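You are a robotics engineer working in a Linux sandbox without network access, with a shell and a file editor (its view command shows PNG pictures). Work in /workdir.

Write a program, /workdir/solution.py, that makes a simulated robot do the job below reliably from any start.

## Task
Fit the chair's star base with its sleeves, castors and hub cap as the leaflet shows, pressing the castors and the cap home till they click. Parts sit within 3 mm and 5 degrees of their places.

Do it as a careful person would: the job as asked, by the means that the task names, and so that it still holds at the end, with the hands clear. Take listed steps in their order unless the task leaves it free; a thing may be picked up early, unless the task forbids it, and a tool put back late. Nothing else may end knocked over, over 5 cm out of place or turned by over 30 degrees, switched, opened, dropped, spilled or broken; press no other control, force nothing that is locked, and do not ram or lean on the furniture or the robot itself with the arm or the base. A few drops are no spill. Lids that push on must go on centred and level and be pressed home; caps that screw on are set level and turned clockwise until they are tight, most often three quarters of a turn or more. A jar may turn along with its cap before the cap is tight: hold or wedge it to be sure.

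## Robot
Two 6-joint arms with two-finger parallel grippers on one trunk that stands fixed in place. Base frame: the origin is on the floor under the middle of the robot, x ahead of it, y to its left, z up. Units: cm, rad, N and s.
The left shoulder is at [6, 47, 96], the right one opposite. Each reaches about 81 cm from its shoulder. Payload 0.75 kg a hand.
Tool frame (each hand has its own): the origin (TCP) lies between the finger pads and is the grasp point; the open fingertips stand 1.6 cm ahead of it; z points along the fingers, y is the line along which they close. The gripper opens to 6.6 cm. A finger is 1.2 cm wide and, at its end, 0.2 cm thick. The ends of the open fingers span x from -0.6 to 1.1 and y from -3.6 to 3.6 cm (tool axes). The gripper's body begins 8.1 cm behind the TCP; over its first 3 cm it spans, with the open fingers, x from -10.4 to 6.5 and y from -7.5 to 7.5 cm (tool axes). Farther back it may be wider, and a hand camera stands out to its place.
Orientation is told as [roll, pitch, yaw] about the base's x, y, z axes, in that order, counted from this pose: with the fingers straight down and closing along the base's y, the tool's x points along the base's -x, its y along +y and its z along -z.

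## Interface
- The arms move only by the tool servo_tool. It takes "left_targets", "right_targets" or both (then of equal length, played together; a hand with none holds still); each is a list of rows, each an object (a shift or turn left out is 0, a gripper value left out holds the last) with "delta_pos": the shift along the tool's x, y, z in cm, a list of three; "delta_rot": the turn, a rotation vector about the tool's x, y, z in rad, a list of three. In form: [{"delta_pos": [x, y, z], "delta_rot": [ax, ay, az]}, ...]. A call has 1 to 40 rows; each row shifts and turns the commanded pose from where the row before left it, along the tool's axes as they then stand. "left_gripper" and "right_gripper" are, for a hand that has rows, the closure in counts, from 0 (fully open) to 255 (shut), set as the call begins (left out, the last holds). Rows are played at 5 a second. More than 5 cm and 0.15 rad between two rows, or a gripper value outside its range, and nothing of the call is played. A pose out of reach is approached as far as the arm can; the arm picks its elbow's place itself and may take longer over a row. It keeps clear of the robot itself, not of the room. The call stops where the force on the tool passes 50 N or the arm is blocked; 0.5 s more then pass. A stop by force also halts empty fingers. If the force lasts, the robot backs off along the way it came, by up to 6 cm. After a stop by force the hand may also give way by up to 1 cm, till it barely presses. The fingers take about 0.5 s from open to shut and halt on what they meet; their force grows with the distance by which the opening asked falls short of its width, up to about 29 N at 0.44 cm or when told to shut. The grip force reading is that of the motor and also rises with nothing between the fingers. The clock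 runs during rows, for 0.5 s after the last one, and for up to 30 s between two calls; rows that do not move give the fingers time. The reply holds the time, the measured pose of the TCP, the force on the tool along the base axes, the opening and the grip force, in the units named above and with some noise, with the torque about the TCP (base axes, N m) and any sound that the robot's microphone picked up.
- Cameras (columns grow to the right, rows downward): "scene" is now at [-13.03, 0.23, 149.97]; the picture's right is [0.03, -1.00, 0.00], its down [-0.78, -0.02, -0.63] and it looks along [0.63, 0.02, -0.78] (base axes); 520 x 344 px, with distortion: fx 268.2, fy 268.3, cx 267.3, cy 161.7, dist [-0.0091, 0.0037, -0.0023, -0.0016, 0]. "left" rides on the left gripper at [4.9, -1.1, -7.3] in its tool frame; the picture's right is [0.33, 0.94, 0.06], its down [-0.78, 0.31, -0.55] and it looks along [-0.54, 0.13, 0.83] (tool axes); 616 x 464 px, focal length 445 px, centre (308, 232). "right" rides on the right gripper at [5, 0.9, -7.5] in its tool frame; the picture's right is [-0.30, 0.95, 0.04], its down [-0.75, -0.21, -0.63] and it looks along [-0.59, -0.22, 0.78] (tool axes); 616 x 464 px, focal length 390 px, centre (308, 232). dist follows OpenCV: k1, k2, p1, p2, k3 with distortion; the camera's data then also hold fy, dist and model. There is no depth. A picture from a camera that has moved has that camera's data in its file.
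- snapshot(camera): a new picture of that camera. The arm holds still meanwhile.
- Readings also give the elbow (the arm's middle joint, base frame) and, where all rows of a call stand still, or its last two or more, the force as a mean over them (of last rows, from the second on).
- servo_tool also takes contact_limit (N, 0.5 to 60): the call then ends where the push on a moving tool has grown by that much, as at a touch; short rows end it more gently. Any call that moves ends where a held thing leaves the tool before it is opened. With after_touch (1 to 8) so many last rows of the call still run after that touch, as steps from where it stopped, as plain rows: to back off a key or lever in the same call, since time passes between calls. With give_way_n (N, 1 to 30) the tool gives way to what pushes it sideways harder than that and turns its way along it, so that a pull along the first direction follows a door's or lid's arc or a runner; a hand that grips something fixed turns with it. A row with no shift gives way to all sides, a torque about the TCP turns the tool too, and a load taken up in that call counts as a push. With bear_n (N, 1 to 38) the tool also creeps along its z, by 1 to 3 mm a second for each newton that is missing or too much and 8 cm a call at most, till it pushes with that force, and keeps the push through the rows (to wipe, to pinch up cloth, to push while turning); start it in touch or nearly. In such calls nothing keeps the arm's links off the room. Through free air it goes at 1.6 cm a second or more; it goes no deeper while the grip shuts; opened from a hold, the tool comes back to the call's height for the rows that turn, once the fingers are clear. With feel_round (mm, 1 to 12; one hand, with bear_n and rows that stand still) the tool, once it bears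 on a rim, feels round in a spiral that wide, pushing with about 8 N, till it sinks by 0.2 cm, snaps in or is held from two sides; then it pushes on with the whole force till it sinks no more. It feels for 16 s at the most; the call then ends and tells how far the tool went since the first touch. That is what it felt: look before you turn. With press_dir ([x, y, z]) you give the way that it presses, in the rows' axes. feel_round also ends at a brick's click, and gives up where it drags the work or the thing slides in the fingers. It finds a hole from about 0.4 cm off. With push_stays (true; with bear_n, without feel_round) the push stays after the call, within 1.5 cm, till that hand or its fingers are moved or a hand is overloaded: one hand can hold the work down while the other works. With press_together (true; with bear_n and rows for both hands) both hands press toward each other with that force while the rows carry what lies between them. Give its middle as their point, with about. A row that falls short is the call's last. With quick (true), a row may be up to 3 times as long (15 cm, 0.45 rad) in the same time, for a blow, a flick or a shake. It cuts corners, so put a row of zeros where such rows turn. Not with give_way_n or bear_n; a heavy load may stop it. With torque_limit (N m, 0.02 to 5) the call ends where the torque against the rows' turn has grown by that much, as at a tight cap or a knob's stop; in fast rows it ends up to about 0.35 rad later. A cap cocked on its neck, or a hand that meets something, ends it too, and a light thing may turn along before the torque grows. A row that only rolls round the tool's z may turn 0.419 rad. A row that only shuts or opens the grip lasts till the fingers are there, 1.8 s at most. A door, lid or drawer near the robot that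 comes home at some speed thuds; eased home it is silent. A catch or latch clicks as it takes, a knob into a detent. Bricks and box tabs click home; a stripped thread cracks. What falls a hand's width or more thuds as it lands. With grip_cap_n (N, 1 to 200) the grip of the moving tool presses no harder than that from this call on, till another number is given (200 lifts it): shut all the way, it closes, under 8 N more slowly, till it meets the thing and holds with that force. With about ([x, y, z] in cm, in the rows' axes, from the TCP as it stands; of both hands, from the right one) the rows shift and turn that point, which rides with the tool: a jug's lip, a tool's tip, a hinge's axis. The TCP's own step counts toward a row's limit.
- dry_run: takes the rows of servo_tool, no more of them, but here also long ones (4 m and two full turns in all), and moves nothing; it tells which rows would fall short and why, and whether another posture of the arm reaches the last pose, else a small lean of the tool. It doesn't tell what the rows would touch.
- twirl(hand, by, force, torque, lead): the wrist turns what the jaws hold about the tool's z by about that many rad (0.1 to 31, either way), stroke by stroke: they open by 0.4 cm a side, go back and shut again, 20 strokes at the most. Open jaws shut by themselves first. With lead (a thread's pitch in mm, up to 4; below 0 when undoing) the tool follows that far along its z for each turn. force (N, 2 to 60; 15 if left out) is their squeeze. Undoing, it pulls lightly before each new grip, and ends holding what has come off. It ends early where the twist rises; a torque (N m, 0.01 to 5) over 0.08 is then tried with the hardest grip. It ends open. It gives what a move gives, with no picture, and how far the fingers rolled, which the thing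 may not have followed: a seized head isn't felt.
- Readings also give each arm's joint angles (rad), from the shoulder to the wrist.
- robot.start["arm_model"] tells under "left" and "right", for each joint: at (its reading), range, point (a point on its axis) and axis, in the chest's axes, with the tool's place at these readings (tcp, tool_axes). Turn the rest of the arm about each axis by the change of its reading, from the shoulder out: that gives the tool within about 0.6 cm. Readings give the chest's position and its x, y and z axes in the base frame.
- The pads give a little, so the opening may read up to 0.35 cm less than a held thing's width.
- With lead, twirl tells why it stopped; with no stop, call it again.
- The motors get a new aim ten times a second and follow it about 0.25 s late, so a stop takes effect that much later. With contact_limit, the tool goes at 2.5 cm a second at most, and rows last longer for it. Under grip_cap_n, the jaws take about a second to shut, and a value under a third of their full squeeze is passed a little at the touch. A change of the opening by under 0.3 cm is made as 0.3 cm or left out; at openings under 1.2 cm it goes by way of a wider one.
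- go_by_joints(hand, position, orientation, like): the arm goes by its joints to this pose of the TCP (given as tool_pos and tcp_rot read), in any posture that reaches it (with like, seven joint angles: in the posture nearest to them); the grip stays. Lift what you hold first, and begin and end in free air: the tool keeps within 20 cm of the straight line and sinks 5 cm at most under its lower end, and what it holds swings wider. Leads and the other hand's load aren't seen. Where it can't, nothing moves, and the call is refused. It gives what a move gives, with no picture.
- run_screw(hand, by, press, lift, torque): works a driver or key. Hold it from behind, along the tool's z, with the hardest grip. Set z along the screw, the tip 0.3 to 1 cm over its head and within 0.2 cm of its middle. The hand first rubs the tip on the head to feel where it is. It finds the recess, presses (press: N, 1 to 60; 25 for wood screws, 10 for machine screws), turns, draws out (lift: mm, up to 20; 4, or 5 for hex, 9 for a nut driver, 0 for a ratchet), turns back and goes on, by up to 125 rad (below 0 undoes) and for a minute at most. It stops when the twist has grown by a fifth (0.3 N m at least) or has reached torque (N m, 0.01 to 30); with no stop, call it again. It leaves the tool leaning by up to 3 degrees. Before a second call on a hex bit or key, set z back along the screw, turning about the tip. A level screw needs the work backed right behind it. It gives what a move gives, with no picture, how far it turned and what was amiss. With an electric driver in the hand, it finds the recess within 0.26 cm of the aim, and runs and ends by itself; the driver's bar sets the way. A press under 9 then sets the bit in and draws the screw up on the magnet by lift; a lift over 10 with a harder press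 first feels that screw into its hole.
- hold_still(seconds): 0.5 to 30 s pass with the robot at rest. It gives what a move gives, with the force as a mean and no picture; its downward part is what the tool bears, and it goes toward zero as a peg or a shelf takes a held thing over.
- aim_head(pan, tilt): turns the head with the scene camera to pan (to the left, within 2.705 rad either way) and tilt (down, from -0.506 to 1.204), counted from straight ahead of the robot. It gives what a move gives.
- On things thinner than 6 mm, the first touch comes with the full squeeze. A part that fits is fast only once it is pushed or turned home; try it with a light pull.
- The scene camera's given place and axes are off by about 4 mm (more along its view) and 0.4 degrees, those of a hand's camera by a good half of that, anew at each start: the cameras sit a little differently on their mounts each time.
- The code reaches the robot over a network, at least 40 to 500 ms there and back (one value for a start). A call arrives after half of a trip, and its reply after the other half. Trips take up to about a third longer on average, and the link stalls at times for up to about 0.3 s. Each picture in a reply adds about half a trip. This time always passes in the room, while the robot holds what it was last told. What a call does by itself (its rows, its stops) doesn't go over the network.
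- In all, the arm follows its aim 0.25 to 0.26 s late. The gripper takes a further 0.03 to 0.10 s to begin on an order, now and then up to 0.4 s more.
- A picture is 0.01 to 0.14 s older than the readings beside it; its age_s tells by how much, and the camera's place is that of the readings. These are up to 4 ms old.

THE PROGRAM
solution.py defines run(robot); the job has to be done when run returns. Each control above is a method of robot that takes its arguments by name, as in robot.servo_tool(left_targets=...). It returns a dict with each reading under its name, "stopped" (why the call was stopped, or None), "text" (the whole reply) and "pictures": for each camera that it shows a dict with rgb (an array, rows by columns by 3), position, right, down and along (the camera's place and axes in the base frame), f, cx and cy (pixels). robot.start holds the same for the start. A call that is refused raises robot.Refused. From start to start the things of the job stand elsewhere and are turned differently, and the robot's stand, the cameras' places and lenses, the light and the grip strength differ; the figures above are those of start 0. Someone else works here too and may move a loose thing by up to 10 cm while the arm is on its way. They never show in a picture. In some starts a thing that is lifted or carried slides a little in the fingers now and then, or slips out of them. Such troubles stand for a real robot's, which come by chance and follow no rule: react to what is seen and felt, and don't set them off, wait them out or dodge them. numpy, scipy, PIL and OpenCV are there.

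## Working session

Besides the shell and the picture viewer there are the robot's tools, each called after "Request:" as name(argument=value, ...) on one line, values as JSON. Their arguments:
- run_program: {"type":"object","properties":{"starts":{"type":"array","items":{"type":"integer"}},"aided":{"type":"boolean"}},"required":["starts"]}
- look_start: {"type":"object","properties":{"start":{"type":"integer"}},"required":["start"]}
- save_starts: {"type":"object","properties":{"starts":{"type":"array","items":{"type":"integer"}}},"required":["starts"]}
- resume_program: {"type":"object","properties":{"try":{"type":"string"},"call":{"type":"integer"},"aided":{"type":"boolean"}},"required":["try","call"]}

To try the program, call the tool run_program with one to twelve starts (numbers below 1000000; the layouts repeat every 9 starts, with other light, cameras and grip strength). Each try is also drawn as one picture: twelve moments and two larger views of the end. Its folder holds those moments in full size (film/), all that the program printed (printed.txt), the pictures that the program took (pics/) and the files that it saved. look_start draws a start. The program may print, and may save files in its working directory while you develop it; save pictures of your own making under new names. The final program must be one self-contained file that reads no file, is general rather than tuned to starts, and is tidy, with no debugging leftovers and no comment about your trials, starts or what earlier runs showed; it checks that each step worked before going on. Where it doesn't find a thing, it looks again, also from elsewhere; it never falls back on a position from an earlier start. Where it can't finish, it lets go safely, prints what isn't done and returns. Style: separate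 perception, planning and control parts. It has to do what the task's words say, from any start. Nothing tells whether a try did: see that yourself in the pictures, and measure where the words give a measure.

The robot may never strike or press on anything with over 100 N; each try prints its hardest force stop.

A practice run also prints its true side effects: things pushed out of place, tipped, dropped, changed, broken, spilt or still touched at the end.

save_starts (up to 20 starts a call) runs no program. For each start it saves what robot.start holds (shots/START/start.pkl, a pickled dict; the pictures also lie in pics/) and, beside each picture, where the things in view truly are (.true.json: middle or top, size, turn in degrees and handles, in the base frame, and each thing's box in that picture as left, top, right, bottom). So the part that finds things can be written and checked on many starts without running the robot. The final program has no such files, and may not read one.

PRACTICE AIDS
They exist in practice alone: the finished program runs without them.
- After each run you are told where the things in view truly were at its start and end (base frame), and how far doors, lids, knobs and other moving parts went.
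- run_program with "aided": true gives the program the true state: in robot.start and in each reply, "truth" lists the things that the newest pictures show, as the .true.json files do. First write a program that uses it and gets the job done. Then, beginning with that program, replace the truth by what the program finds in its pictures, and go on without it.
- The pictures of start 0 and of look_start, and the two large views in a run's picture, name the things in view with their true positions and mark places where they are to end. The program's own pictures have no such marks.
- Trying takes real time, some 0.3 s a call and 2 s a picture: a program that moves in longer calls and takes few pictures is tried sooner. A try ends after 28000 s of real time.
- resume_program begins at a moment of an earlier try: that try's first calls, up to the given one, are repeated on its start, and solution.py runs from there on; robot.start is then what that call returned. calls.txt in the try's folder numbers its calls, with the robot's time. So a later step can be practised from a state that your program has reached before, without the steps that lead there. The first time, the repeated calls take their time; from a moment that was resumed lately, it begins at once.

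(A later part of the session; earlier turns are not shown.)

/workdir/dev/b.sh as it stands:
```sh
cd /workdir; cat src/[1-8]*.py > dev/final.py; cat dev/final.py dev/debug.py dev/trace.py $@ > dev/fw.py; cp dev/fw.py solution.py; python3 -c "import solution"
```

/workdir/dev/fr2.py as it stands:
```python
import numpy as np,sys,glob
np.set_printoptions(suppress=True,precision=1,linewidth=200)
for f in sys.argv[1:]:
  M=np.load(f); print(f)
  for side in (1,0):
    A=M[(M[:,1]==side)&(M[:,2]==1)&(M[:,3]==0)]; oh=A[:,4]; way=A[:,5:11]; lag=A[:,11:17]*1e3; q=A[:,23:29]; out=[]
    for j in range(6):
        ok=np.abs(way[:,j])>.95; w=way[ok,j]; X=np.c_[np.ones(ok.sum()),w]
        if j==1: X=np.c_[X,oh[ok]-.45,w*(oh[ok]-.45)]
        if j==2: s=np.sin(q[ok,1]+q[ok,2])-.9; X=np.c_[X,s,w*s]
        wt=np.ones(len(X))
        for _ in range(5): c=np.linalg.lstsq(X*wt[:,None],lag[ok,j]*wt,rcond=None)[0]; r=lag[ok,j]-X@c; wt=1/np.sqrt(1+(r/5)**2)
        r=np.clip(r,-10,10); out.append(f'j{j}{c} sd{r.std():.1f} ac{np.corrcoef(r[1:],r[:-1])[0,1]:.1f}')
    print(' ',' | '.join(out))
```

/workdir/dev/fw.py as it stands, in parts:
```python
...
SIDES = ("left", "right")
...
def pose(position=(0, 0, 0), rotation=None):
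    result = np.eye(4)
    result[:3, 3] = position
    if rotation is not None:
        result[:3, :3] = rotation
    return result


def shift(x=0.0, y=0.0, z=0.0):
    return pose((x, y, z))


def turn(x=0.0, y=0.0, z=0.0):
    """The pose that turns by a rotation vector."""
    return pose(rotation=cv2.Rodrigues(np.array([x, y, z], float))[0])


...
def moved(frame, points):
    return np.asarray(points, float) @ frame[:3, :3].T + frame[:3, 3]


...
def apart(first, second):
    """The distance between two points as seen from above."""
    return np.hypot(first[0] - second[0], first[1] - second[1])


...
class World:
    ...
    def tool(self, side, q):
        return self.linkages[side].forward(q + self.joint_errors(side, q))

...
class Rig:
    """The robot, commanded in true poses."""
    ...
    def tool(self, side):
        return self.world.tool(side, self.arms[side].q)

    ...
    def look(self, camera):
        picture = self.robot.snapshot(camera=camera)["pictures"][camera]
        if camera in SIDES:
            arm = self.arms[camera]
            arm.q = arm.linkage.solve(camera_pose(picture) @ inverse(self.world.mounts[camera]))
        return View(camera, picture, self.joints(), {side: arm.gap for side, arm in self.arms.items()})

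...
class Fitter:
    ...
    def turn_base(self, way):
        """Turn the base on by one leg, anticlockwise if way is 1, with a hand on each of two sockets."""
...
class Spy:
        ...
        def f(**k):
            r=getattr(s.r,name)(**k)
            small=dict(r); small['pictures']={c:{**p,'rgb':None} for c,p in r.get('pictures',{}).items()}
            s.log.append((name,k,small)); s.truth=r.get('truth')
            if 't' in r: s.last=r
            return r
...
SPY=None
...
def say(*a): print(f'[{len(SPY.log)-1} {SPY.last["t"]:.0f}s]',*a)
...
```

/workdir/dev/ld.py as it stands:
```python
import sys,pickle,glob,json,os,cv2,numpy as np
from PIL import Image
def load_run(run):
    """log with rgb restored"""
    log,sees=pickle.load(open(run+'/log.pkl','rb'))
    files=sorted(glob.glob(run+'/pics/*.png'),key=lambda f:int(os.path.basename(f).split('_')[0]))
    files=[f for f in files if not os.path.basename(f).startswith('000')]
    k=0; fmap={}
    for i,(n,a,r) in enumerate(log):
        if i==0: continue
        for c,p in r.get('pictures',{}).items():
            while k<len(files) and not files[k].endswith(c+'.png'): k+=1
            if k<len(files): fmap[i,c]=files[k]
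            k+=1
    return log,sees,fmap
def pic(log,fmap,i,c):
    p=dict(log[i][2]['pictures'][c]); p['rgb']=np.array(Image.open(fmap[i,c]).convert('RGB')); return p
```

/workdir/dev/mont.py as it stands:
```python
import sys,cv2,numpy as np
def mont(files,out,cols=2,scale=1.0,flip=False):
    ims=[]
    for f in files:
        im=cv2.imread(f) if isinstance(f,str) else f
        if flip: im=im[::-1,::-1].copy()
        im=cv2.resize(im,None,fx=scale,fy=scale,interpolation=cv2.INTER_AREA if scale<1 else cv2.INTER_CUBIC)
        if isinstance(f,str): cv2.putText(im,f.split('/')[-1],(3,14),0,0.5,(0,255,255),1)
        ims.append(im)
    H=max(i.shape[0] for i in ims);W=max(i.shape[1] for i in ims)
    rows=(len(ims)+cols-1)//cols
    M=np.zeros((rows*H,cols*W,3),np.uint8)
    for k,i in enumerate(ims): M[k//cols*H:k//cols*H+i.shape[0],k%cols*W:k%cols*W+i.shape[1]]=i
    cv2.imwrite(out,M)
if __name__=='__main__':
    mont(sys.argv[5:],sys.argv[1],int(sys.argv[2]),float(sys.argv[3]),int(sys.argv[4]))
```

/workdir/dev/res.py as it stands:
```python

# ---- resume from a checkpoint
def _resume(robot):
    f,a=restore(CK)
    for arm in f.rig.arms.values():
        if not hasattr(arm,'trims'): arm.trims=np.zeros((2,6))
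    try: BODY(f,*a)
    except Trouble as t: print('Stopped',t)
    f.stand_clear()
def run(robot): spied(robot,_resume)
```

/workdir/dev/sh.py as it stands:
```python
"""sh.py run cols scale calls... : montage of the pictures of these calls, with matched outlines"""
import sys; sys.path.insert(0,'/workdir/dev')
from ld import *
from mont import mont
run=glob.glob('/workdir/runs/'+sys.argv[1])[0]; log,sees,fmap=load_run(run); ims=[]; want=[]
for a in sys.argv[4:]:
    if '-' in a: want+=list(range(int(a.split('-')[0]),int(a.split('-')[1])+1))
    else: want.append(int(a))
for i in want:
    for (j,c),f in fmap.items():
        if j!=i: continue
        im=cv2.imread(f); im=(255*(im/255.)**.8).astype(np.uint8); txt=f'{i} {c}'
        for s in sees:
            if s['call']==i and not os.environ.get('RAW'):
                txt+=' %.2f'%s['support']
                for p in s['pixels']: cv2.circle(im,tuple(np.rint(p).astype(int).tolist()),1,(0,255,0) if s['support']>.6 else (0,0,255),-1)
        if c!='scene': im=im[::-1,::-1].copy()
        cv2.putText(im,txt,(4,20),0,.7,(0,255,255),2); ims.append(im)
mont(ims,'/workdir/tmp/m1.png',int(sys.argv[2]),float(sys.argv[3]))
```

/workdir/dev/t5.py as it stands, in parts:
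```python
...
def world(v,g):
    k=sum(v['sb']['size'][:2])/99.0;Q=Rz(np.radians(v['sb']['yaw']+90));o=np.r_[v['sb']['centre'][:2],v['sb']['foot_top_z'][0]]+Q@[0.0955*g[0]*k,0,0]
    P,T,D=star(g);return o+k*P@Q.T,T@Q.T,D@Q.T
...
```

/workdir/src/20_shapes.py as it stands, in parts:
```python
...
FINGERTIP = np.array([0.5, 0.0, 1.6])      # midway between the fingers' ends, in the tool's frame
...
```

```bash
cd /workdir; for s in 99 100 101 102 103 104 105 106 107; do echo == $s; grep WORKING runs/014_start$s/printed.txt | cut -c1-130; grep -A22 TURN runs/014_start$s/printed.txt | grep -E "(left|right) (2[3-9]|3[0-9]) to|HOLD" | cut -c1-150 | paste - - | cut -c1-260; done; grep -A22 TURN runs/012_start1/printed.txt | grep -E "(left|right) (2[3-9]|3[0-9]) to|HOLD" | paste - -; python3 dev/fr2.py runs/014*/moves.npy
```

```text
== 99
[33 75s] WORKING [61.01 13.56 73.86] -168.54084409738354 hub [63.01 17.56 73.86] size 0.9932533797573664 [('base', [63.0, 17.6, 73
[55 108s] HOLD left tilt 6	[55 108s] HOLD right tilt 29
[95 184s] HOLD left tilt 14	[95 184s] HOLD right tilt 43
== 100
[33 83s] WORKING [52.24  0.82 73.64] 180.0 hub [55.24  0.82 73.64] size 1.026381398958211 [('base', [55.2, 0.8, 73.6]), ('sleeve',
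[59 126s] HOLD left tilt 14	[59 126s] HOLD right tilt 6
[69 157s]    left 27 to [44.7 24.2 77.3] err [-0.45  0.39 -0.49] rot 7.2  F [10.  0.  3.] gap 3.33	[69 157s]    right 27 to [27.9  0.8 77.3] err [-0.35 -1.53 -0.94] rot 3.5  F [ 0.  6. -1.] gap 0.0
== 101
[33 74s] WORKING [53.53  8.35 74.97] -168.54084409738354 hub [54.53  8.35 74.97] size 0.9896727890689648 [('base', [54.5, 8.4, 75.
[55 109s] HOLD left tilt 6	[55 109s] HOLD right tilt 6
[65 137s]    left 24 to [42.  28.7 78.6] err [-0.4   0.03 -0.19] rot 0.5  F [-7.  2.  0.] gap 3.48	[65 137s]    right 24 to [30.6  3.7 78.6] err [ 0.02  0.14 -0.29] rot 0.8  F [-1. -6. -3.] gap 3.48
[95 187s] HOLD left tilt 11	[95 187s] HOLD right tilt 6
[105 215s]    left 27 to [41.9 28.9 78.7] err [-0.24  0.06 -0.17] rot 0.5  F [-7.  1. -2.] gap 3.48	[105 215s]    right 27 to [30.6  3.7 78.6] err [-0.01  0.12 -0.14] rot 0.8  F [-1. -5. -3.] gap 3.48
[135 266s] HOLD left tilt 11	[135 266s] HOLD right tilt 6
[145 294s]    left 27 to [42.  28.9 78.7] err [-0.23 -0.07 -0.07] rot 0.3  F [-6. -0. -2.] gap 3.48	[145 294s]    right 27 to [30.6  3.7 78.6] err [-0.16  0.04 -0.14] rot 0.7  F [-2. -5. -0.] gap 3.48
[223 424s] HOLD left tilt 9	[223 424s] HOLD right tilt 20
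[233 452s]    left 27 to [30.5  3.7 78.7] err [ 0.07 -0.01  0.03] rot 0.1  F [-2.  7.  1.] gap 3.48	[233 452s]    right 27 to [ 50.8 -15.3  78.7] err [-0.06  0.02  0.19] rot 0.5  F [-7. -4.  3.] gap 3.48
[266 506s] HOLD left tilt 9	[266 506s] HOLD right tilt 20
[276 534s]    left 27 to [30.5  3.7 78.7] err [0.19 0.11 0.03] rot 0.3  F [-1.  6.  0.] gap 3.48	[276 534s]    right 27 to [ 50.8 -15.3  78.7] err [-0.02  0.09  0.09] rot 0.2  F [-6. -3.  0.] gap 3.48
[307 587s] HOLD left tilt 9	[307 587s] HOLD right tilt 23
[317 615s]    left 27 to [30.6  3.7 78.7] err [ 0.21  0.01 -0.09] rot 0.4  F [-1.  5.  0.] gap 3.48	[317 615s]    right 27 to [ 50.8 -15.4  78.7] err [ 0.03 -0.09 -0.08] rot 0.1  F [-7. -3.  0.] gap 3.48
== 102
[31 70s] WORKING [52.9   1.26 73.39] 180.0 hub [55.9   1.26 73.39] size 0.9616760229907736 [('base', [55.9, 1.3, 73.4]), ('sleeve'
[53 104s] HOLD left tilt 6	[53 104s] HOLD right tilt 6
[63 132s]    left 24 to [45.9 22.9 77. ] err [-0.68 -0.12 -0.6 ] rot 1.3  F [-12.   3.   0.] gap 3.25	[63 132s]    right 24 to [30.2  1.3 77. ] err [ 1.1  -0.4   0.02] rot 1.2  F [ 4. -5.  0.] gap 3.43
[93 182s] HOLD left tilt 6	[93 182s] HOLD right tilt 6
[103 210s]    left 28 to [45.9 22.9 77. ] err [-4.24 -1.06 -0.67] rot 14.8  F [ 0. -1.  0.] gap 3.33	[103 210s]    right 28 to [30.2  1.3 77. ] err [ 0.69 -4.32 -0.05] rot 11.4  F [-3. -3. -0.] gap 0.0
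== 103
[31 67s] WORKING [50.66 -0.17 73.7 ] 180.0 hub [53.66 -3.17 73.7 ] size 0.9757761004535492 [('base', [53.7, -3.2, 73.7]), ('sleeve
[53 100s] HOLD left tilt 6	[53 100s] HOLD right tilt 6
[63 128s]    left 28 to [43.5 21.8 77.3] err [-0.5  -0.16 -0.14] rot 1.5  F [-8.  2.  0.] gap 3.04	[63 128s]    right 28 to [27.6 -0.2 77.3] err [ 0.85 -0.03  0.04] rot 0.8  F [ 3. -5. -0.] gap 3.54
[93 177s] HOLD left tilt 6	[93 177s] HOLD right tilt 6
[103 204s]    left 29 to [43.5 21.8 77.3] err [-6.02 -1.96 -0.36] rot 20.7  F [ 3. -1. -0.] gap 3.16	[103 204s]    right 29 to [27.6 -0.2 77.3] err [ 1.39 -6.23  0.  ] rot 17.6  F [-2. -2.  0.] gap 0.0
== 104
[31 79s] WORKING [49.9  -0.19 73.76] 180.0 hub [51.9  -4.19 73.76] size 1.0141000536805893 [('base', [51.9, -4.2, 73.8]), ('sleeve
[53 119s] HOLD left tilt 6	[53 119s] HOLD right tilt 6
[63 149s]    left 25 to [42.5 22.6 77.4] err [-0.41  0.12 -0.39] rot 0.8  F [-8.  4.  0.] gap 3.59	[63 149s]    right 25 to [25.9 -0.2 77.4] err [ 0.59 -0.08 -0.13] rot 0.5  F [ 2. -6. -2.] gap 3.62
[93 206s] HOLD left tilt 14	[93 206s] HOLD right tilt 6
[103 237s]    left 28 to [42.4 22.9 77.5] err [-4.23 -1.31 -0.41] rot 11.7  F [ 1. -0.  0.] gap 3.54	[103 237s]    right 28 to [25.9 -0.2 77.4] err [ 0.64 -4.15 -0.11] rot 10.4  F [ 0. -2.  1.] gap 0.0
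== 105
[31 84s] WORKING [52.07  0.79 73.59] 180.0 hub [55.07 -2.21 73.59] size 1.0330197064942233 [('base', [55.1, -2.2, 73.6]), ('sleeve
[54 129s] HOLD left tilt 6	[54 129s] HOLD right tilt 6
[64 162s]    left 27 to [44.5 24.  77.3] err [-0.52 -0.15 -0.49] rot 1.0  F [-8.  1.  0.] gap 3.39	[64 162s]    right 27 to [27.6  0.8 77.3] err [ 0.72 -0.01 -0.15] rot 1.3  F [ 2. -4. -2.] gap 3.71
[94 224s] HOLD left tilt 6	[94 224s] HOLD right tilt 6
[104 257s]    left 28 to [44.5 24.1 77.3] err [-3.11 -0.53 -0.46] rot 11.5  F [ 1. -1. -1.] gap 3.46	[104 257s]    right 28 to [27.6  0.8 77.3] err [ 0.37 -2.79  0.11] rot 7.4  F [2. 4. 0.] gap 0.0
== 106
[33 78s] WORKING [58.88  9.43 73.54] -168.54084409738354 hub [61.88 11.43 73.54] size 0.9963602652764207 [('base', [61.9, 11.4, 73
[55 111s] HOLD left tilt 6	[55 111s] HOLD right tilt 11
[65 138s]    left 23 to [47.3 29.9 77.2] err [-0.4   0.07 -0.42] rot 0.7  F [-9.  2.  0.] gap 3.54	[65 138s]    right 23 to [35.6  4.7 77.2] err [ 0.54 -0.15  0.03] rot 0.3  F [-2. -8.  0.] gap 3.56
[95 189s] HOLD left tilt 17	[95 189s] HOLD right tilt 29
[105 218s]    left 28 to [47.1 30.2 77.3] err [-0.44 -0.05 -0.45] rot 0.7  F [-8.  1.  0.] gap 3.56	[105 218s]    right 28 to [35.1  4.6 77.2] err [ 0.32 -0.16  0.02] rot 0.5  F [ 1. -6.  0.] gap 3.54
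[135 270s] HOLD left tilt 6	[135 270s] HOLD right tilt 29
[145 299s]    left 28 to [47.3 29.9 77.3] err [-0.48  0.09 -0.39] rot 0.9  F [-8.  3.  0.] gap 3.56	[145 299s]    right 28 to [35.1  4.6 77.3] err [ 0.52 -0.19  0.07] rot 0.5  F [ 0. -7.  1.] gap 3.54
== 107
[31 71s] WORKING [52.86  9.28 73.2 ] -165.67605512172943 hub [55.86 12.28 73.2 ] size 1.0136872294790527 [('base', [55.9, 12.3, 73
[55 107s] HOLD left tilt 6	[55 107s] HOLD right tilt 6
[95 186s] HOLD left tilt 6	[95 186s] HOLD right tilt 6
[105 214s]    left 27 to [40.  29.6 76.9] err [-0.2  -0.09 -0.11] rot 0.3  F [-6.  1. -1.] gap 3.58	[105 214s]    right 27 to [29.6  3.3 76.9] err [-0.05  0.01 -0.33] rot 0.8  F [-1. -5. -0.] gap 3.58
[135 266s] HOLD left tilt 6	[135 266s] HOLD right tilt 6
[145 295s]    left 27 to [40.  29.6 77. ] err [-0.19 -0.21 -0.12] rot 0.5  F [-7.  0. -2.] gap 3.58	[145 295s]    right 27 to [29.6  3.3 77. ] err [ 0.11 -0.12 -0.37] rot 1.0  F [-1. -4. -0.] gap 3.56
[225 432s] HOLD left tilt 6	[225 432s] HOLD right tilt 6
[235 459s]    left 27 to [29.6  3.3 77. ] err [ 0.18  0.26 -0.02] rot 0.3  F [-1.  5.  3.] gap 3.56	[235 459s]    right 27 to [ 51.3 -14.7  77. ] err [ 0.01 -0.01  0.05] rot 0.2  F [-8. -4.  3.] gap 3.58
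[270 519s] HOLD left tilt 6	[270 519s] HOLD right tilt 6
[280 547s]    left 27 to [29.6  3.3 77. ] err [ 0.28  0.14 -0.04] rot 0.3  F [-1.  7.  3.] gap 3.56	[280 547s]    right 27 to [ 51.3 -14.7  77. ] err [ 0.17 -0.04 -0.02] rot 0.2  F [-7. -5.  3.] gap 3.58
[315 606s] HOLD left tilt 11	[315 606s] HOLD right tilt 9
[325 634s]    left 27 to [29.5  3.3 77. ] err [0.28 0.27 0.04] rot 0.3  F [-1.  7.  4.] gap 3.56	[325 634s]    right 27 to [ 51.3 -14.7  77. ] err [ 0.06 -0.08 -0.1 ] rot 0.3  F [-7. -5.  1.] gap 3.56
[53 116s] HOLD left tilt 14	[53 116s] HOLD right tilt 6
[63 146s]    left 27 to [44.8 25.1 77.2] err [-0.59  0.21 -0.57] rot 1.5  F [-7.  3.  0.] gap 3.65	[63 146s]    right 27 to [28.1  1.7 77.2] err [ 0.48 -0.26 -0.53] rot 1.8  F [ 1. -6.  0.] gap 3.65
[93 202s] HOLD left tilt 11	[93 202s] HOLD right tilt 6
[103 233s]    left 28 to [44.8 25.  77.2] err [-0.55  0.23 -0.6 ] rot 1.4  F [-8.  4.  0.] gap 3.65	[103 233s]    right 28 to [28.1  1.7 77.2] err [ 0.47 -0.43 -0.25] rot 1.0  F [ 0. -8. -2.] gap 3.65
[133 288s] HOLD left tilt 11	[133 288s] HOLD right tilt 6
[143 318s]    left 28 to [44.8 25.  77.2] err [-0.19  0.24 -0.28] rot 0.6  F [-6.  4.  1.] gap 3.65	[143 318s]    right 28 to [28.1  1.7 77.2] err [ 0.11 -0.16 -0.27] rot 0.7  F [-2. -9. -1.] gap 3.61
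[227 474s] HOLD left tilt 6	[227 474s] HOLD right tilt 6
[237 504s]    left 26 to [28.1  1.7 77.2] err [ 0.22  0.17 -0.19] rot 0.5  F [ 0.  5. -2.] gap 3.61	[237 504s]    right 26 to [ 44.9 -21.4  77.2] err [-0.03  0.23  0.25] rot 0.2  F [-8. -3.  4.] gap 3.61
[269 564s] HOLD left tilt 6	[269 564s] HOLD right tilt 6
[279 594s]    left 27 to [28.1  1.7 77.2] err [ 0.24 -0.01 -0.07] rot 0.2  F [-1.  7. -0.] gap 3.61	[279 594s]    right 27 to [ 44.9 -21.4  77.2] err [ 0.05 -0.05 -0.13] rot 0.6  F [-8. -4.  4.] gap 3.61
[323 673s] HOLD left tilt 6	[323 673s] HOLD right tilt 6
[333 704s]    left 27 to [28.1  1.7 77.2] err [ 0.21  0.17 -0.15] rot 0.3  F [-1.  8. -1.] gap 3.61	[333 704s]    right 27 to [ 44.9 -21.4  77.2] err [ 0.03  0.04 -0.09] rot 0.4  F [-8. -4.  4.] gap 3.65
runs/014_start100/moves.npy
  j0[-1.9  4.6] sd3.5 ac-0.1 | j1[ -24.2   19.9 -159.6  135.6] sd4.6 ac0.1 | j2[ -8.7   9.7 -30.9  12.4] sd5.7 ac0.3 | j3[-1.4  6.5] sd5.5 ac0.5 | j4[-0.8  4. ] sd4.9 ac0.2 | j5[-7.   5.3] sd5.8 ac0.2
  j0[1.8 1.8] sd0.0 acnan | j1[ -9.8   5.2 -30.1 -29.3] sd2.2 ac-0.3 | j2[  9.4  41.6 135.5 375.4] sd0.0 ac-0.4 | j3[-1.   0.3] sd0.0 acnan | j4[0.9 6.4] sd4.4 ac-0.1 | j5[2.5 2.4] sd1.7 ac-1.0
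runs/014_start101/moves.npy
  j0[-0.4  2.4] sd2.7 ac0.2 | j1[-21.6  17.9 -55.5  20. ] sd3.6 ac0.1 | j2[-1.5  8.9 -4.6 -2.6] sd4.8 ac0.3 | j3[0.5 3.4] sd5.0 ac0.3 | j4[-6.8  3.8] sd5.2 ac0.3 | j5[-0.3  2.7] sd5.7 ac0.1
  j0[-2.   2.2] sd2.7 ac-0.0 | j1[-20.1  18.9 -59.7  23. ] sd3.7 ac0.5 | j2[-10.    6.6   8.8 -22. ] sd5.4 ac0.3 | j3[1.2 1.9] sd3.5 ac0.2 | j4[-1.8  4.4] sd4.7 ac0.0 | j5[-4.4  3. ] sd5.1 ac-0.1
runs/014_start102/moves.npy
  j0[-0.6  3.3] sd2.4 ac-0.2 | j1[-23.3  19.8 -49.9  38.9] sd3.4 ac0.5 | j2[ -9.7   9.3 -18.5  10. ] sd3.3 ac0.3 | j3[0.2 4.7] sd1.6 ac-0.7 | j4[0.1 3.1] sd2.6 ac-0.1 | j5[-2.   4.4] sd5.2 ac0.2
  j0[2.9 2.9] sd0.5 ac1.0 | j1[  -6.     2.2 -293.   266.5] sd2.9 ac-0.2 | j2[ -5.3   5.1 -11.8 -23.1] sd3.1 ac0.8 | j3[-0.4  5. ] sd0.7 ac-0.3 | j4[-4.2  4.1] sd3.7 ac-0.5 | j5[2.3 4.5] sd4.6 ac0.5
runs/014_start103/moves.npy
  j0[1.9 1.9] sd2.4 ac-0.2 | j1[-24.   19.6 -72.8  26. ] sd3.9 ac0.6 | j2[-3.1  8.6 18.8 -0.7] sd4.1 ac0.2 | j3[ 4.  -4.3] sd1.8 ac-1.0 | j4[-2.2  5.4] sd4.1 ac0.2 | j5[2.5 4.2] sd5.5 ac0.3
  j0[0.9 0.9] sd0.8 ac-1.0 | j1[ -19.7   13.4 -167.   145.1] sd2.3 ac0.0 | j2[ -0.5   0.1  46.3 -84. ] sd2.9 ac-0.2 | j3[3.7 2.2] sd2.2 ac-0.3 | j4[-2.7  2.4] sd4.2 ac-0.4 | j5[-1.   2.1] sd2.5 ac-0.6
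runs/014_start104/moves.npy
  j0[-0.8  3.4] sd2.1 ac-0.6 | j1[-26.8  19.2 -59.2  30.7] sd4.1 ac0.6 | j2[ -1.3   4.6   3.  -17. ] sd3.2 ac0.4 | j3[0.7 3.3] sd4.4 ac0.0 | j4[-1.6  3.8] sd3.8 ac-0.2 | j5[0.1 3.3] sd5.5 ac-0.2
  j0[1.7 1.7] sd1.6 ac-1.0 | j1[ -11.1    8.3 -242.   234.4] sd2.0 ac0.0 | j2[-14.6  13.9 -50.1  45.1] sd4.1 ac-0.4 | j3[ 6.9 -2.6] sd3.0 ac1.0 | j4[1.8 5.1] sd4.7 ac-0.5 | j5[1.2 1.6] sd4.5 ac-0.3
runs/014_start105/moves.npy
  j0[1.3 1.3] sd2.1 ac0.2 | j1[-22.6  19.8 -55.5  44.7] sd4.2 ac0.3 | j2[ -6.7   3.7 -12.5 -10.7] sd4.4 ac0.2 | j3[1.1 1.8] sd3.6 ac0.3 | j4[0.3 4.5] sd3.7 ac-0.3 | j5[-2.1  2.4] sd5.5 ac0.3
  j0[1.3 1.3] sd0.8 ac-1.0 | j1[ -10.8    8.1 -210.7  217.7] sd2.4 ac0.6 | j2[ -1.5  20.8  82.  133.4] sd2.8 ac0.2 | j3[0.1 0.1] sd2.2 ac1.0 | j4[3.2 1.7] sd4.2 ac-0.3 | j5[2.3 4.5] sd3.8 ac0.0
runs/014_start106/moves.npy
  j0[0.4 1.8] sd1.8 ac-0.1 | j1[-21.8  20.3 -49.8  31.9] sd2.4 ac0.5 | j2[-8.5  7.9  1.4 -3.9] sd3.9 ac0.4 | j3[2.  0.2] sd3.7 ac0.3 | j4[0.6 3.8] sd3.9 ac0.2 | j5[-1.  0.] sd5.0 ac0.4
  j0[4.9 0.2] sd2.4 ac0.5 | j1[-23.7  18.6 -40.   16.8] sd3.0 ac-0.0 | j2[ -8.4   6.1   3.5 -12. ] sd4.1 ac-0.3 | j3[-0.4  4.3] sd3.9 ac0.3 | j4[-0.3  3.3] sd3.6 ac-0.0 | j5[0.2 4.4] sd4.4 ac0.0
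runs/014_start107/moves.npy
  j0[-0.9  4.2] sd3.2 ac0.1 | j1[-30.9  18.6 -53.6  12. ] sd3.3 ac0.4 | j2[1.8 8.3 3.5 6.1] sd5.0 ac0.4 | j3[2.1 2.5] sd3.5 ac0.1 | j4[-4.1  3.3] sd4.8 ac0.4 | j5[-1.5  3.4] sd5.2 ac0.2
  j0[0.3 2.3] sd1.7 ac0.4 | j1[-21.5  18.6 -48.9  29.8] sd3.9 ac0.4 | j2[-10.1   4.6 -20.   -1. ] sd5.7 ac0.5 | j3[-2.1  2.9] sd3.8 ac0.3 | j4[1.  2.5] sd4.8 ac0.4 | j5[3.1 3. ] sd5.0 ac0.2
runs/014_start99/moves.npy
  j0[0.2 2.6] sd0.7 ac0.3 | j1[-22.8  18.9 -59.8  41.3] sd2.3 ac-0.1 | j2[-11.5   6.2 -24.6  14.6] sd3.2 ac0.3 | j3[-1.8  4.4] sd4.5 ac-0.4 | j4[2.5 3.4] sd3.8 ac0.4 | j5[4.6 2.3] sd5.5 ac0.2
  j0[1.7 1.7] sd0.3 acnan | j1[-24.6  25.1 -37.8   5.6] sd3.2 ac-0.0 | j2[-13.1   7.7  -0.9  -0.1] sd4.6 ac1.0 | j3[1.8 1.7] sd4.6 ac0.2 | j4[-0.1  4.6] sd3.4 ac0.9 | j5[-0.1  2. ] sd4.5 ac0.1
numpy/lib/_function_base_impl.py:571: RuntimeWarning: Mean of empty slice.
  avg = a.mean(axis, **keepdims_kw)
numpy/_core/_methods.py:136: RuntimeWarning: invalid value encountered in divide
  ret = um.true_divide(
numpy/lib/_function_base_impl.py:3057: RuntimeWarning: Degrees of freedom <= 0 for slice
  c = cov(x, y, rowvar, dtype=dtype)
numpy/lib/_function_base_impl.py:2914: RuntimeWarning: divide by zero encountered in divide
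  c *= np.true_divide(1, fact)
numpy/lib/_function_base_impl.py:2914: RuntimeWarning: invalid value encountered in multiply
  c *= np.true_divide(1, fact)
```

View /workdir/runs/014_start103/film.png

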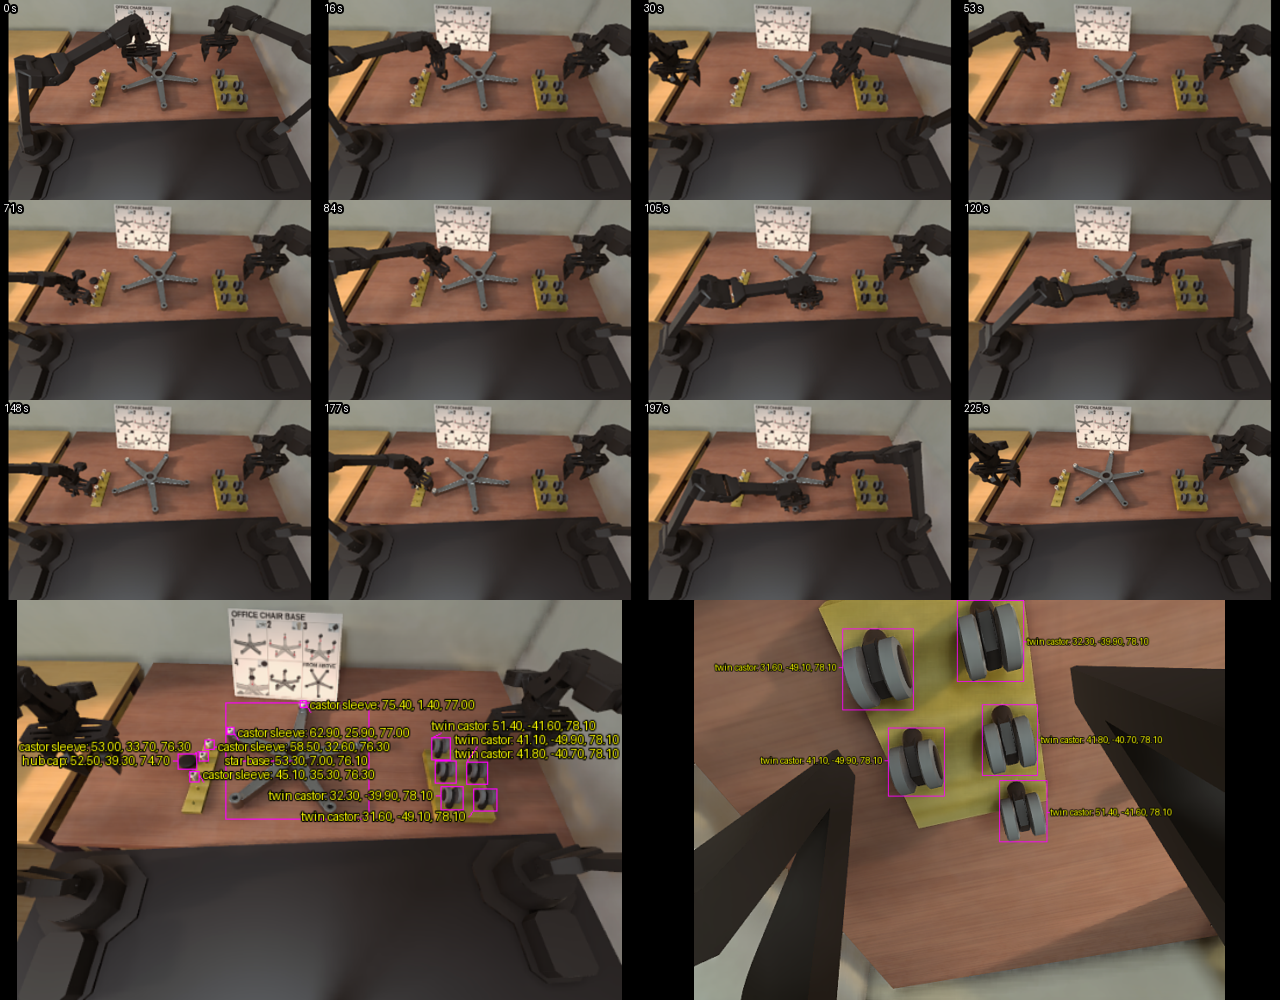

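```bash
cd /workdir && cat > tmp/r.py <<'E'
CK='/workdir/runs/014_start103/ck_93.pkl'
_f=Rig.follow
def stagewise(rig,paths,push=0.0,**k):
    if len(paths)<2: return _f(rig,paths,push,**k)
    n=len(paths['left'])
    for i in range(-4,n,4):
        if i>=0: r=_f(rig,{s:p[i:i+4] for s,p in paths.items()})
        for s in SIDES: rig.look(s)
        t=[t for t in SPY.truth if t['name']=='star base']
        if t:
            t=t[0]; B=pose(t['centre'])@turn(z=np.radians(t['yaw']+90))@shift(2.29*rig.world.size)
            say('   true hub',B[:3,3],t['yaw'],'radius',[round(apart(moved(rig.tool(s),FINGERTIP),B[:3,3])/rig.world.size,2) for s in SIDES],[SPY.last[s+'_grasp_force'] for s in SIDES])
        if i>=0 and r['stopped']: break
    return r
Rig.follow=stagewise
def BODY(f,*a): f.turn_base(*a)
E
bash dev/b.sh dev/res.py tmp/r.py
```

```text
(no output)
```

Request:
resume_program(try="014_start103", call=93, aided=true)

```text
start 103: the program ran to its end; ended at 230 s after 36 calls; force stops 0; side effects: none; picture: runs/015_start103/film.png
truly, at the start (base frame, cm): star base middle [51.3, -3.2, 76.1], turned -85.0 degrees; castor sleeve middle [34.9, 35.9, 76.3], turned -103.0 degrees; castor sleeve middle [39.6, 35.8, 76.3], turned -104.0 degrees; castor sleeve middle [45.1, 35.3, 76.3], turned -106.0 degrees; castor sleeve middle [53.0, 33.7, 76.3], turned -89.0 degrees; castor sleeve middle [58.5, 32.6, 76.3], turned -92.0 degrees; twin castor middle [32.3, -39.9, 78.1], turned -5.0 degrees; twin castor middle [31.6, -49.1, 78.1], turned -5.0 degrees; twin castor middle [41.8, -40.7, 78.1], turned -5.0 degrees; twin castor middle [41.1, -49.9, 78.1], turned -5.0 degrees; twin castor middle [51.4, -41.6, 78.1], turned -5.0 degrees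; hub cap middle [52.5, 39.3, 74.7], turned 68.0 degrees
truly, at the end (base frame, cm): star base middle [52.5, 6.7, 76.1], turned 158.0 degrees; castor sleeve middle [74.9, 3.0, 77.0], turned 138.0 degrees; castor sleeve middle [60.5, 26.3, 77.0], turned -160.0 degrees; castor sleeve middle [45.1, 35.3, 76.3], turned -106.0 degrees; castor sleeve middle [53.0, 33.7, 76.3], turned -89.0 degrees; castor sleeve middle [58.5, 32.6, 76.3], turned -92.0 degrees; twin castor middle [32.3, -39.9, 78.1], turned -5.0 degrees; twin castor middle [31.6, -49.1, 78.1], turned -5.0 degrees; twin castor middle [41.8, -40.7, 78.1], turned -5.0 degrees; twin castor middle [41.1, -49.9, 78.1], turned -5.0 degrees; twin castor middle [51.4, -41.6, 78.1], turned -5.0 degrees; hub cap middle [52.5, 39.3, 74.7], turned 68.0 degrees
s]    left 4 to [28.6  3.1 77.3] err [-0.39 -0.14 -0.13] rot 0.6  F [ 2. -7. -3.] gap 3.44
[12 200s]    right 4 to [ 43.7 -19.4  77.3] err [-0.06  0.29 -0.16] rot 0.9  F [ 6.  5. -5.] gap 3.44
[14 200s]    true hub [50.85  2.77 76.1 ] -163.0 radius [np.float64(23.56), np.float64(24.08)] [24.2, 24.0]
[15 203s]    left 4 to [29.   7.2 77.3] err [-0.69 -0.07 -0.23] rot 0.7  F [-1. -7.  0.] gap 3.44
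[15 203s]    right 4 to [ 39.5 -17.9  77.3] err [-0.02  0.4  -0.01] rot 0.7  F [6. 7. 0.] gap 3.48
[17 203s]    true hub [50.41  3.09 76.1 ] -172.0 radius [np.float64(23.39), np.float64(24.29)] [24.2, 24.3]
[18 205s]    left 4 to [30.3 11.  77.3] err [-0.63 -0.1  -0.37] rot 0.8  F [-2. -5.  0.] gap 3.44
[18 205s]    right 4 to [ 35.7 -15.5  77.3] err [0.27 0.28 0.15] rot 1.0  F [ 5.  5. -4.] gap 3.48
[20 205s]    true hub [50.42  3.37 76.1 ] 178.0 radius [np.float64(22.98), np.float64(24.5)] [23.8, 23.9]
[21 207s]    left 4 to [32.4 14.5 77.3] err [-0.34  0.11 -0.38] rot 2.2  F [ 1. -6.  0.] gap 3.08
[21 207s]    right 4 to [ 32.6 -12.6  77.3] err [0.13 0.42 0.29] rot 0.9  F [-0. -0.  1.] gap 3.48
[23 207s]    true hub [50.5   3.73 76.1 ] 167.0 radius [np.float64(22.32), np.float64(24.82)] [23.6, 24.4]
[24 209s]   !! servo_tool stopped in row 6 (right hand): the held thing left the tool; the commanded pose is now the measured one stopped in row 6 (right hand): the held thing left the tool; the commanded pose is now the measured one
[24 209s]    left 4 to [35.2 17.5 77.3] err [ 0.27  0.77 -0.45] rot 3.2  F [ 2.  1. -1.] gap 3.08
[24 209s]    right 4 to [30.1 -9.1 77.3] err [-0.46 -0.13 -0.08] rot 0.9  F [-6. -8.  4.] gap 0.0
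[26 209s]    true hub [51.66  4.63 76.1 ] 158.0 radius [np.float64(22.07), np.float64(27.08)] [23.8, 19.2]
[28 213s]    left 6 to [35.5 18.3 80.8] err [-0.22  0.08 -0.59] rot 1.2  F [-1.  1. -4.] gap 6.56
[29 216s]    left 7 to [41.4 27.8 86.5] err [-0.11 -0.21 -0.4 ] rot 1.1  F [-0. -0. -3.] gap 6.56
[30 216s]    see base table left NO 0.12 302 step [-0.07  0.1   0.01] [-0.  -0.  -1.5] at [50.66 -0.17 73.7 ] yaw 36.0 
Stopped the base is not where it was
[31 218s]    left 5 to [41.3 27.6 89.1] err [-0.08 -0.1  -0.54] rot 1.3  F [-0.  0. -4.] gap 6.56
[33 222s]    left 13 to [ 28.   42.  101.7] err [0.06 0.01 0.05] rot 0.5  F [ 4. -1.  1.] gap 6.56
[34 224s]    right 5 to [29.7 -9.3 80.2] err [-0.07 -0.04  0.37] rot 0.4  F [-1. -1. -4.] gap 6.6
[36 230s]    right 18 to [ 28.  -42.  101.7] err [-0.07  0.06 -0.07] rot 0.3  F [ 0.  0. -3.] gap 6.6
```

```bash
cd /workdir && sed -n 8,36p runs/015_start103/printed.txt | cut -c1-200; RAW=1 python3 dev/sh.py '015*' 4 0.7 10 11 16 17 22 23 28 29
```

```text
[5 190s]    left 9 to [28.8  0.  80.3] err [-0.   -0.09 -0.08] rot 0.2  F [-3.  6.  2.] gap 6.6
[6 192s]    left 5 to [28.8  0.  77.3] err [ 0.02 -0.03 -0.04] rot 0.1  F [ 1. -2.  2.] gap 6.6
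[7 195s]    right 10 to [ 47.  -20.1  80.3] err [0.05 0.05 0.02] rot 0.2  F [-5. -3.  1.] gap 6.6
[8 197s]    right 5 to [ 47.  -20.1  77.3] err [0.19 0.06 0.07] rot 0.3  F [2. 1. 2.] gap 6.6
[11 198s]    true hub [51.54  2.58 76.1 ] -155.0 radius [np.float64(23.66), np.float64(24.0)] [24.2, 24.0]
[12 200s]    left 4 to [28.6  3.1 77.3] err [-0.39 -0.14 -0.13] rot 0.6  F [ 2. -7. -3.] gap 3.44
[12 200s]    right 4 to [ 43.7 -19.4  77.3] err [-0.06  0.29 -0.16] rot 0.9  F [ 6.  5. -5.] gap 3.44
[14 200s]    true hub [50.85  2.77 76.1 ] -163.0 radius [np.float64(23.56), np.float64(24.08)] [24.2, 24.0]
[15 203s]    left 4 to [29.   7.2 77.3] err [-0.69 -0.07 -0.23] rot 0.7  F [-1. -7.  0.] gap 3.44
[15 203s]    right 4 to [ 39.5 -17.9  77.3] err [-0.02  0.4  -0.01] rot 0.7  F [6. 7. 0.] gap 3.48
[17 203s]    true hub [50.41  3.09 76.1 ] -172.0 radius [np.float64(23.39), np.float64(24.29)] [24.2, 24.3]
[18 205s]    left 4 to [30.3 11.  77.3] err [-0.63 -0.1  -0.37] rot 0.8  F [-2. -5.  0.] gap 3.44
[18 205s]    right 4 to [ 35.7 -15.5  77.3] err [0.27 0.28 0.15] rot 1.0  F [ 5.  5. -4.] gap 3.48
[20 205s]    true hub [50.42  3.37 76.1 ] 178.0 radius [np.float64(22.98), np.float64(24.5)] [23.8, 23.9]
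[21 207s]    left 4 to [32.4 14.5 77.3] err [-0.34  0.11 -0.38] rot 2.2  F [ 1. -6.  0.] gap 3.08
[21 207s]    right 4 to [ 32.6 -12.6  77.3] err [0.13 0.42 0.29] rot 0.9  F [-0. -0.  1.] gap 3.48
[23 207s]    true hub [50.5   3.73 76.1 ] 167.0 radius [np.float64(22.32), np.float64(24.82)] [23.6, 24.4]
[24 209s]   !! servo_tool stopped in row 6 (right hand): the held thing left the tool; the commanded pose is now the measured one stopped in row 6 (right hand): the held thing left the tool; the comma
[24 209s]    left 4 to [35.2 17.5 77.3] err [ 0.27  0.77 -0.45] rot 3.2  F [ 2.  1. -1.] gap 3.08
[24 209s]    right 4 to [30.1 -9.1 77.3] err [-0.46 -0.13 -0.08] rot 0.9  F [-6. -8.  4.] gap 0.0
[26 209s]    true hub [51.66  4.63 76.1 ] 158.0 radius [np.float64(22.07), np.float64(27.08)] [23.8, 19.2]
[28 213s]    left 6 to [35.5 18.3 80.8] err [-0.22  0.08 -0.59] rot 1.2  F [-1.  1. -4.] gap 6.56
[29 216s]    left 7 to [41.4 27.8 86.5] err [-0.11 -0.21 -0.4 ] rot 1.1  F [-0. -0. -3.] gap 6.56
[30 216s]    see base table left NO 0.12 302 step [-0.07  0.1   0.01] [-0.  -0.  -1.5] at [50.66 -0.17 73.7 ] yaw 36.0 
Stopped the base is not where it was
[31 218s]    left 5 to [41.3 27.6 89.1] err [-0.08 -0.1  -0.54] rot 1.3  F [-0.  0. -4.] gap 6.56
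[33 222s]    left 13 to [ 28.   42.  101.7] err [0.06 0.01 0.05] rot 0.5  F [ 4. -1.  1.] gap 6.56
[34 224s]    right 5 to [29.7 -9.3 80.2] err [-0.07 -0.04  0.37] rot 0.4  F [-1. -1. -4.] gap 6.6
[36 230s]    right 18 to [ 28.  -42.  101.7] err [-0.07  0.06 -0.07] rot 0.3  F [ 0.  0. -3.] gap 6.6
```

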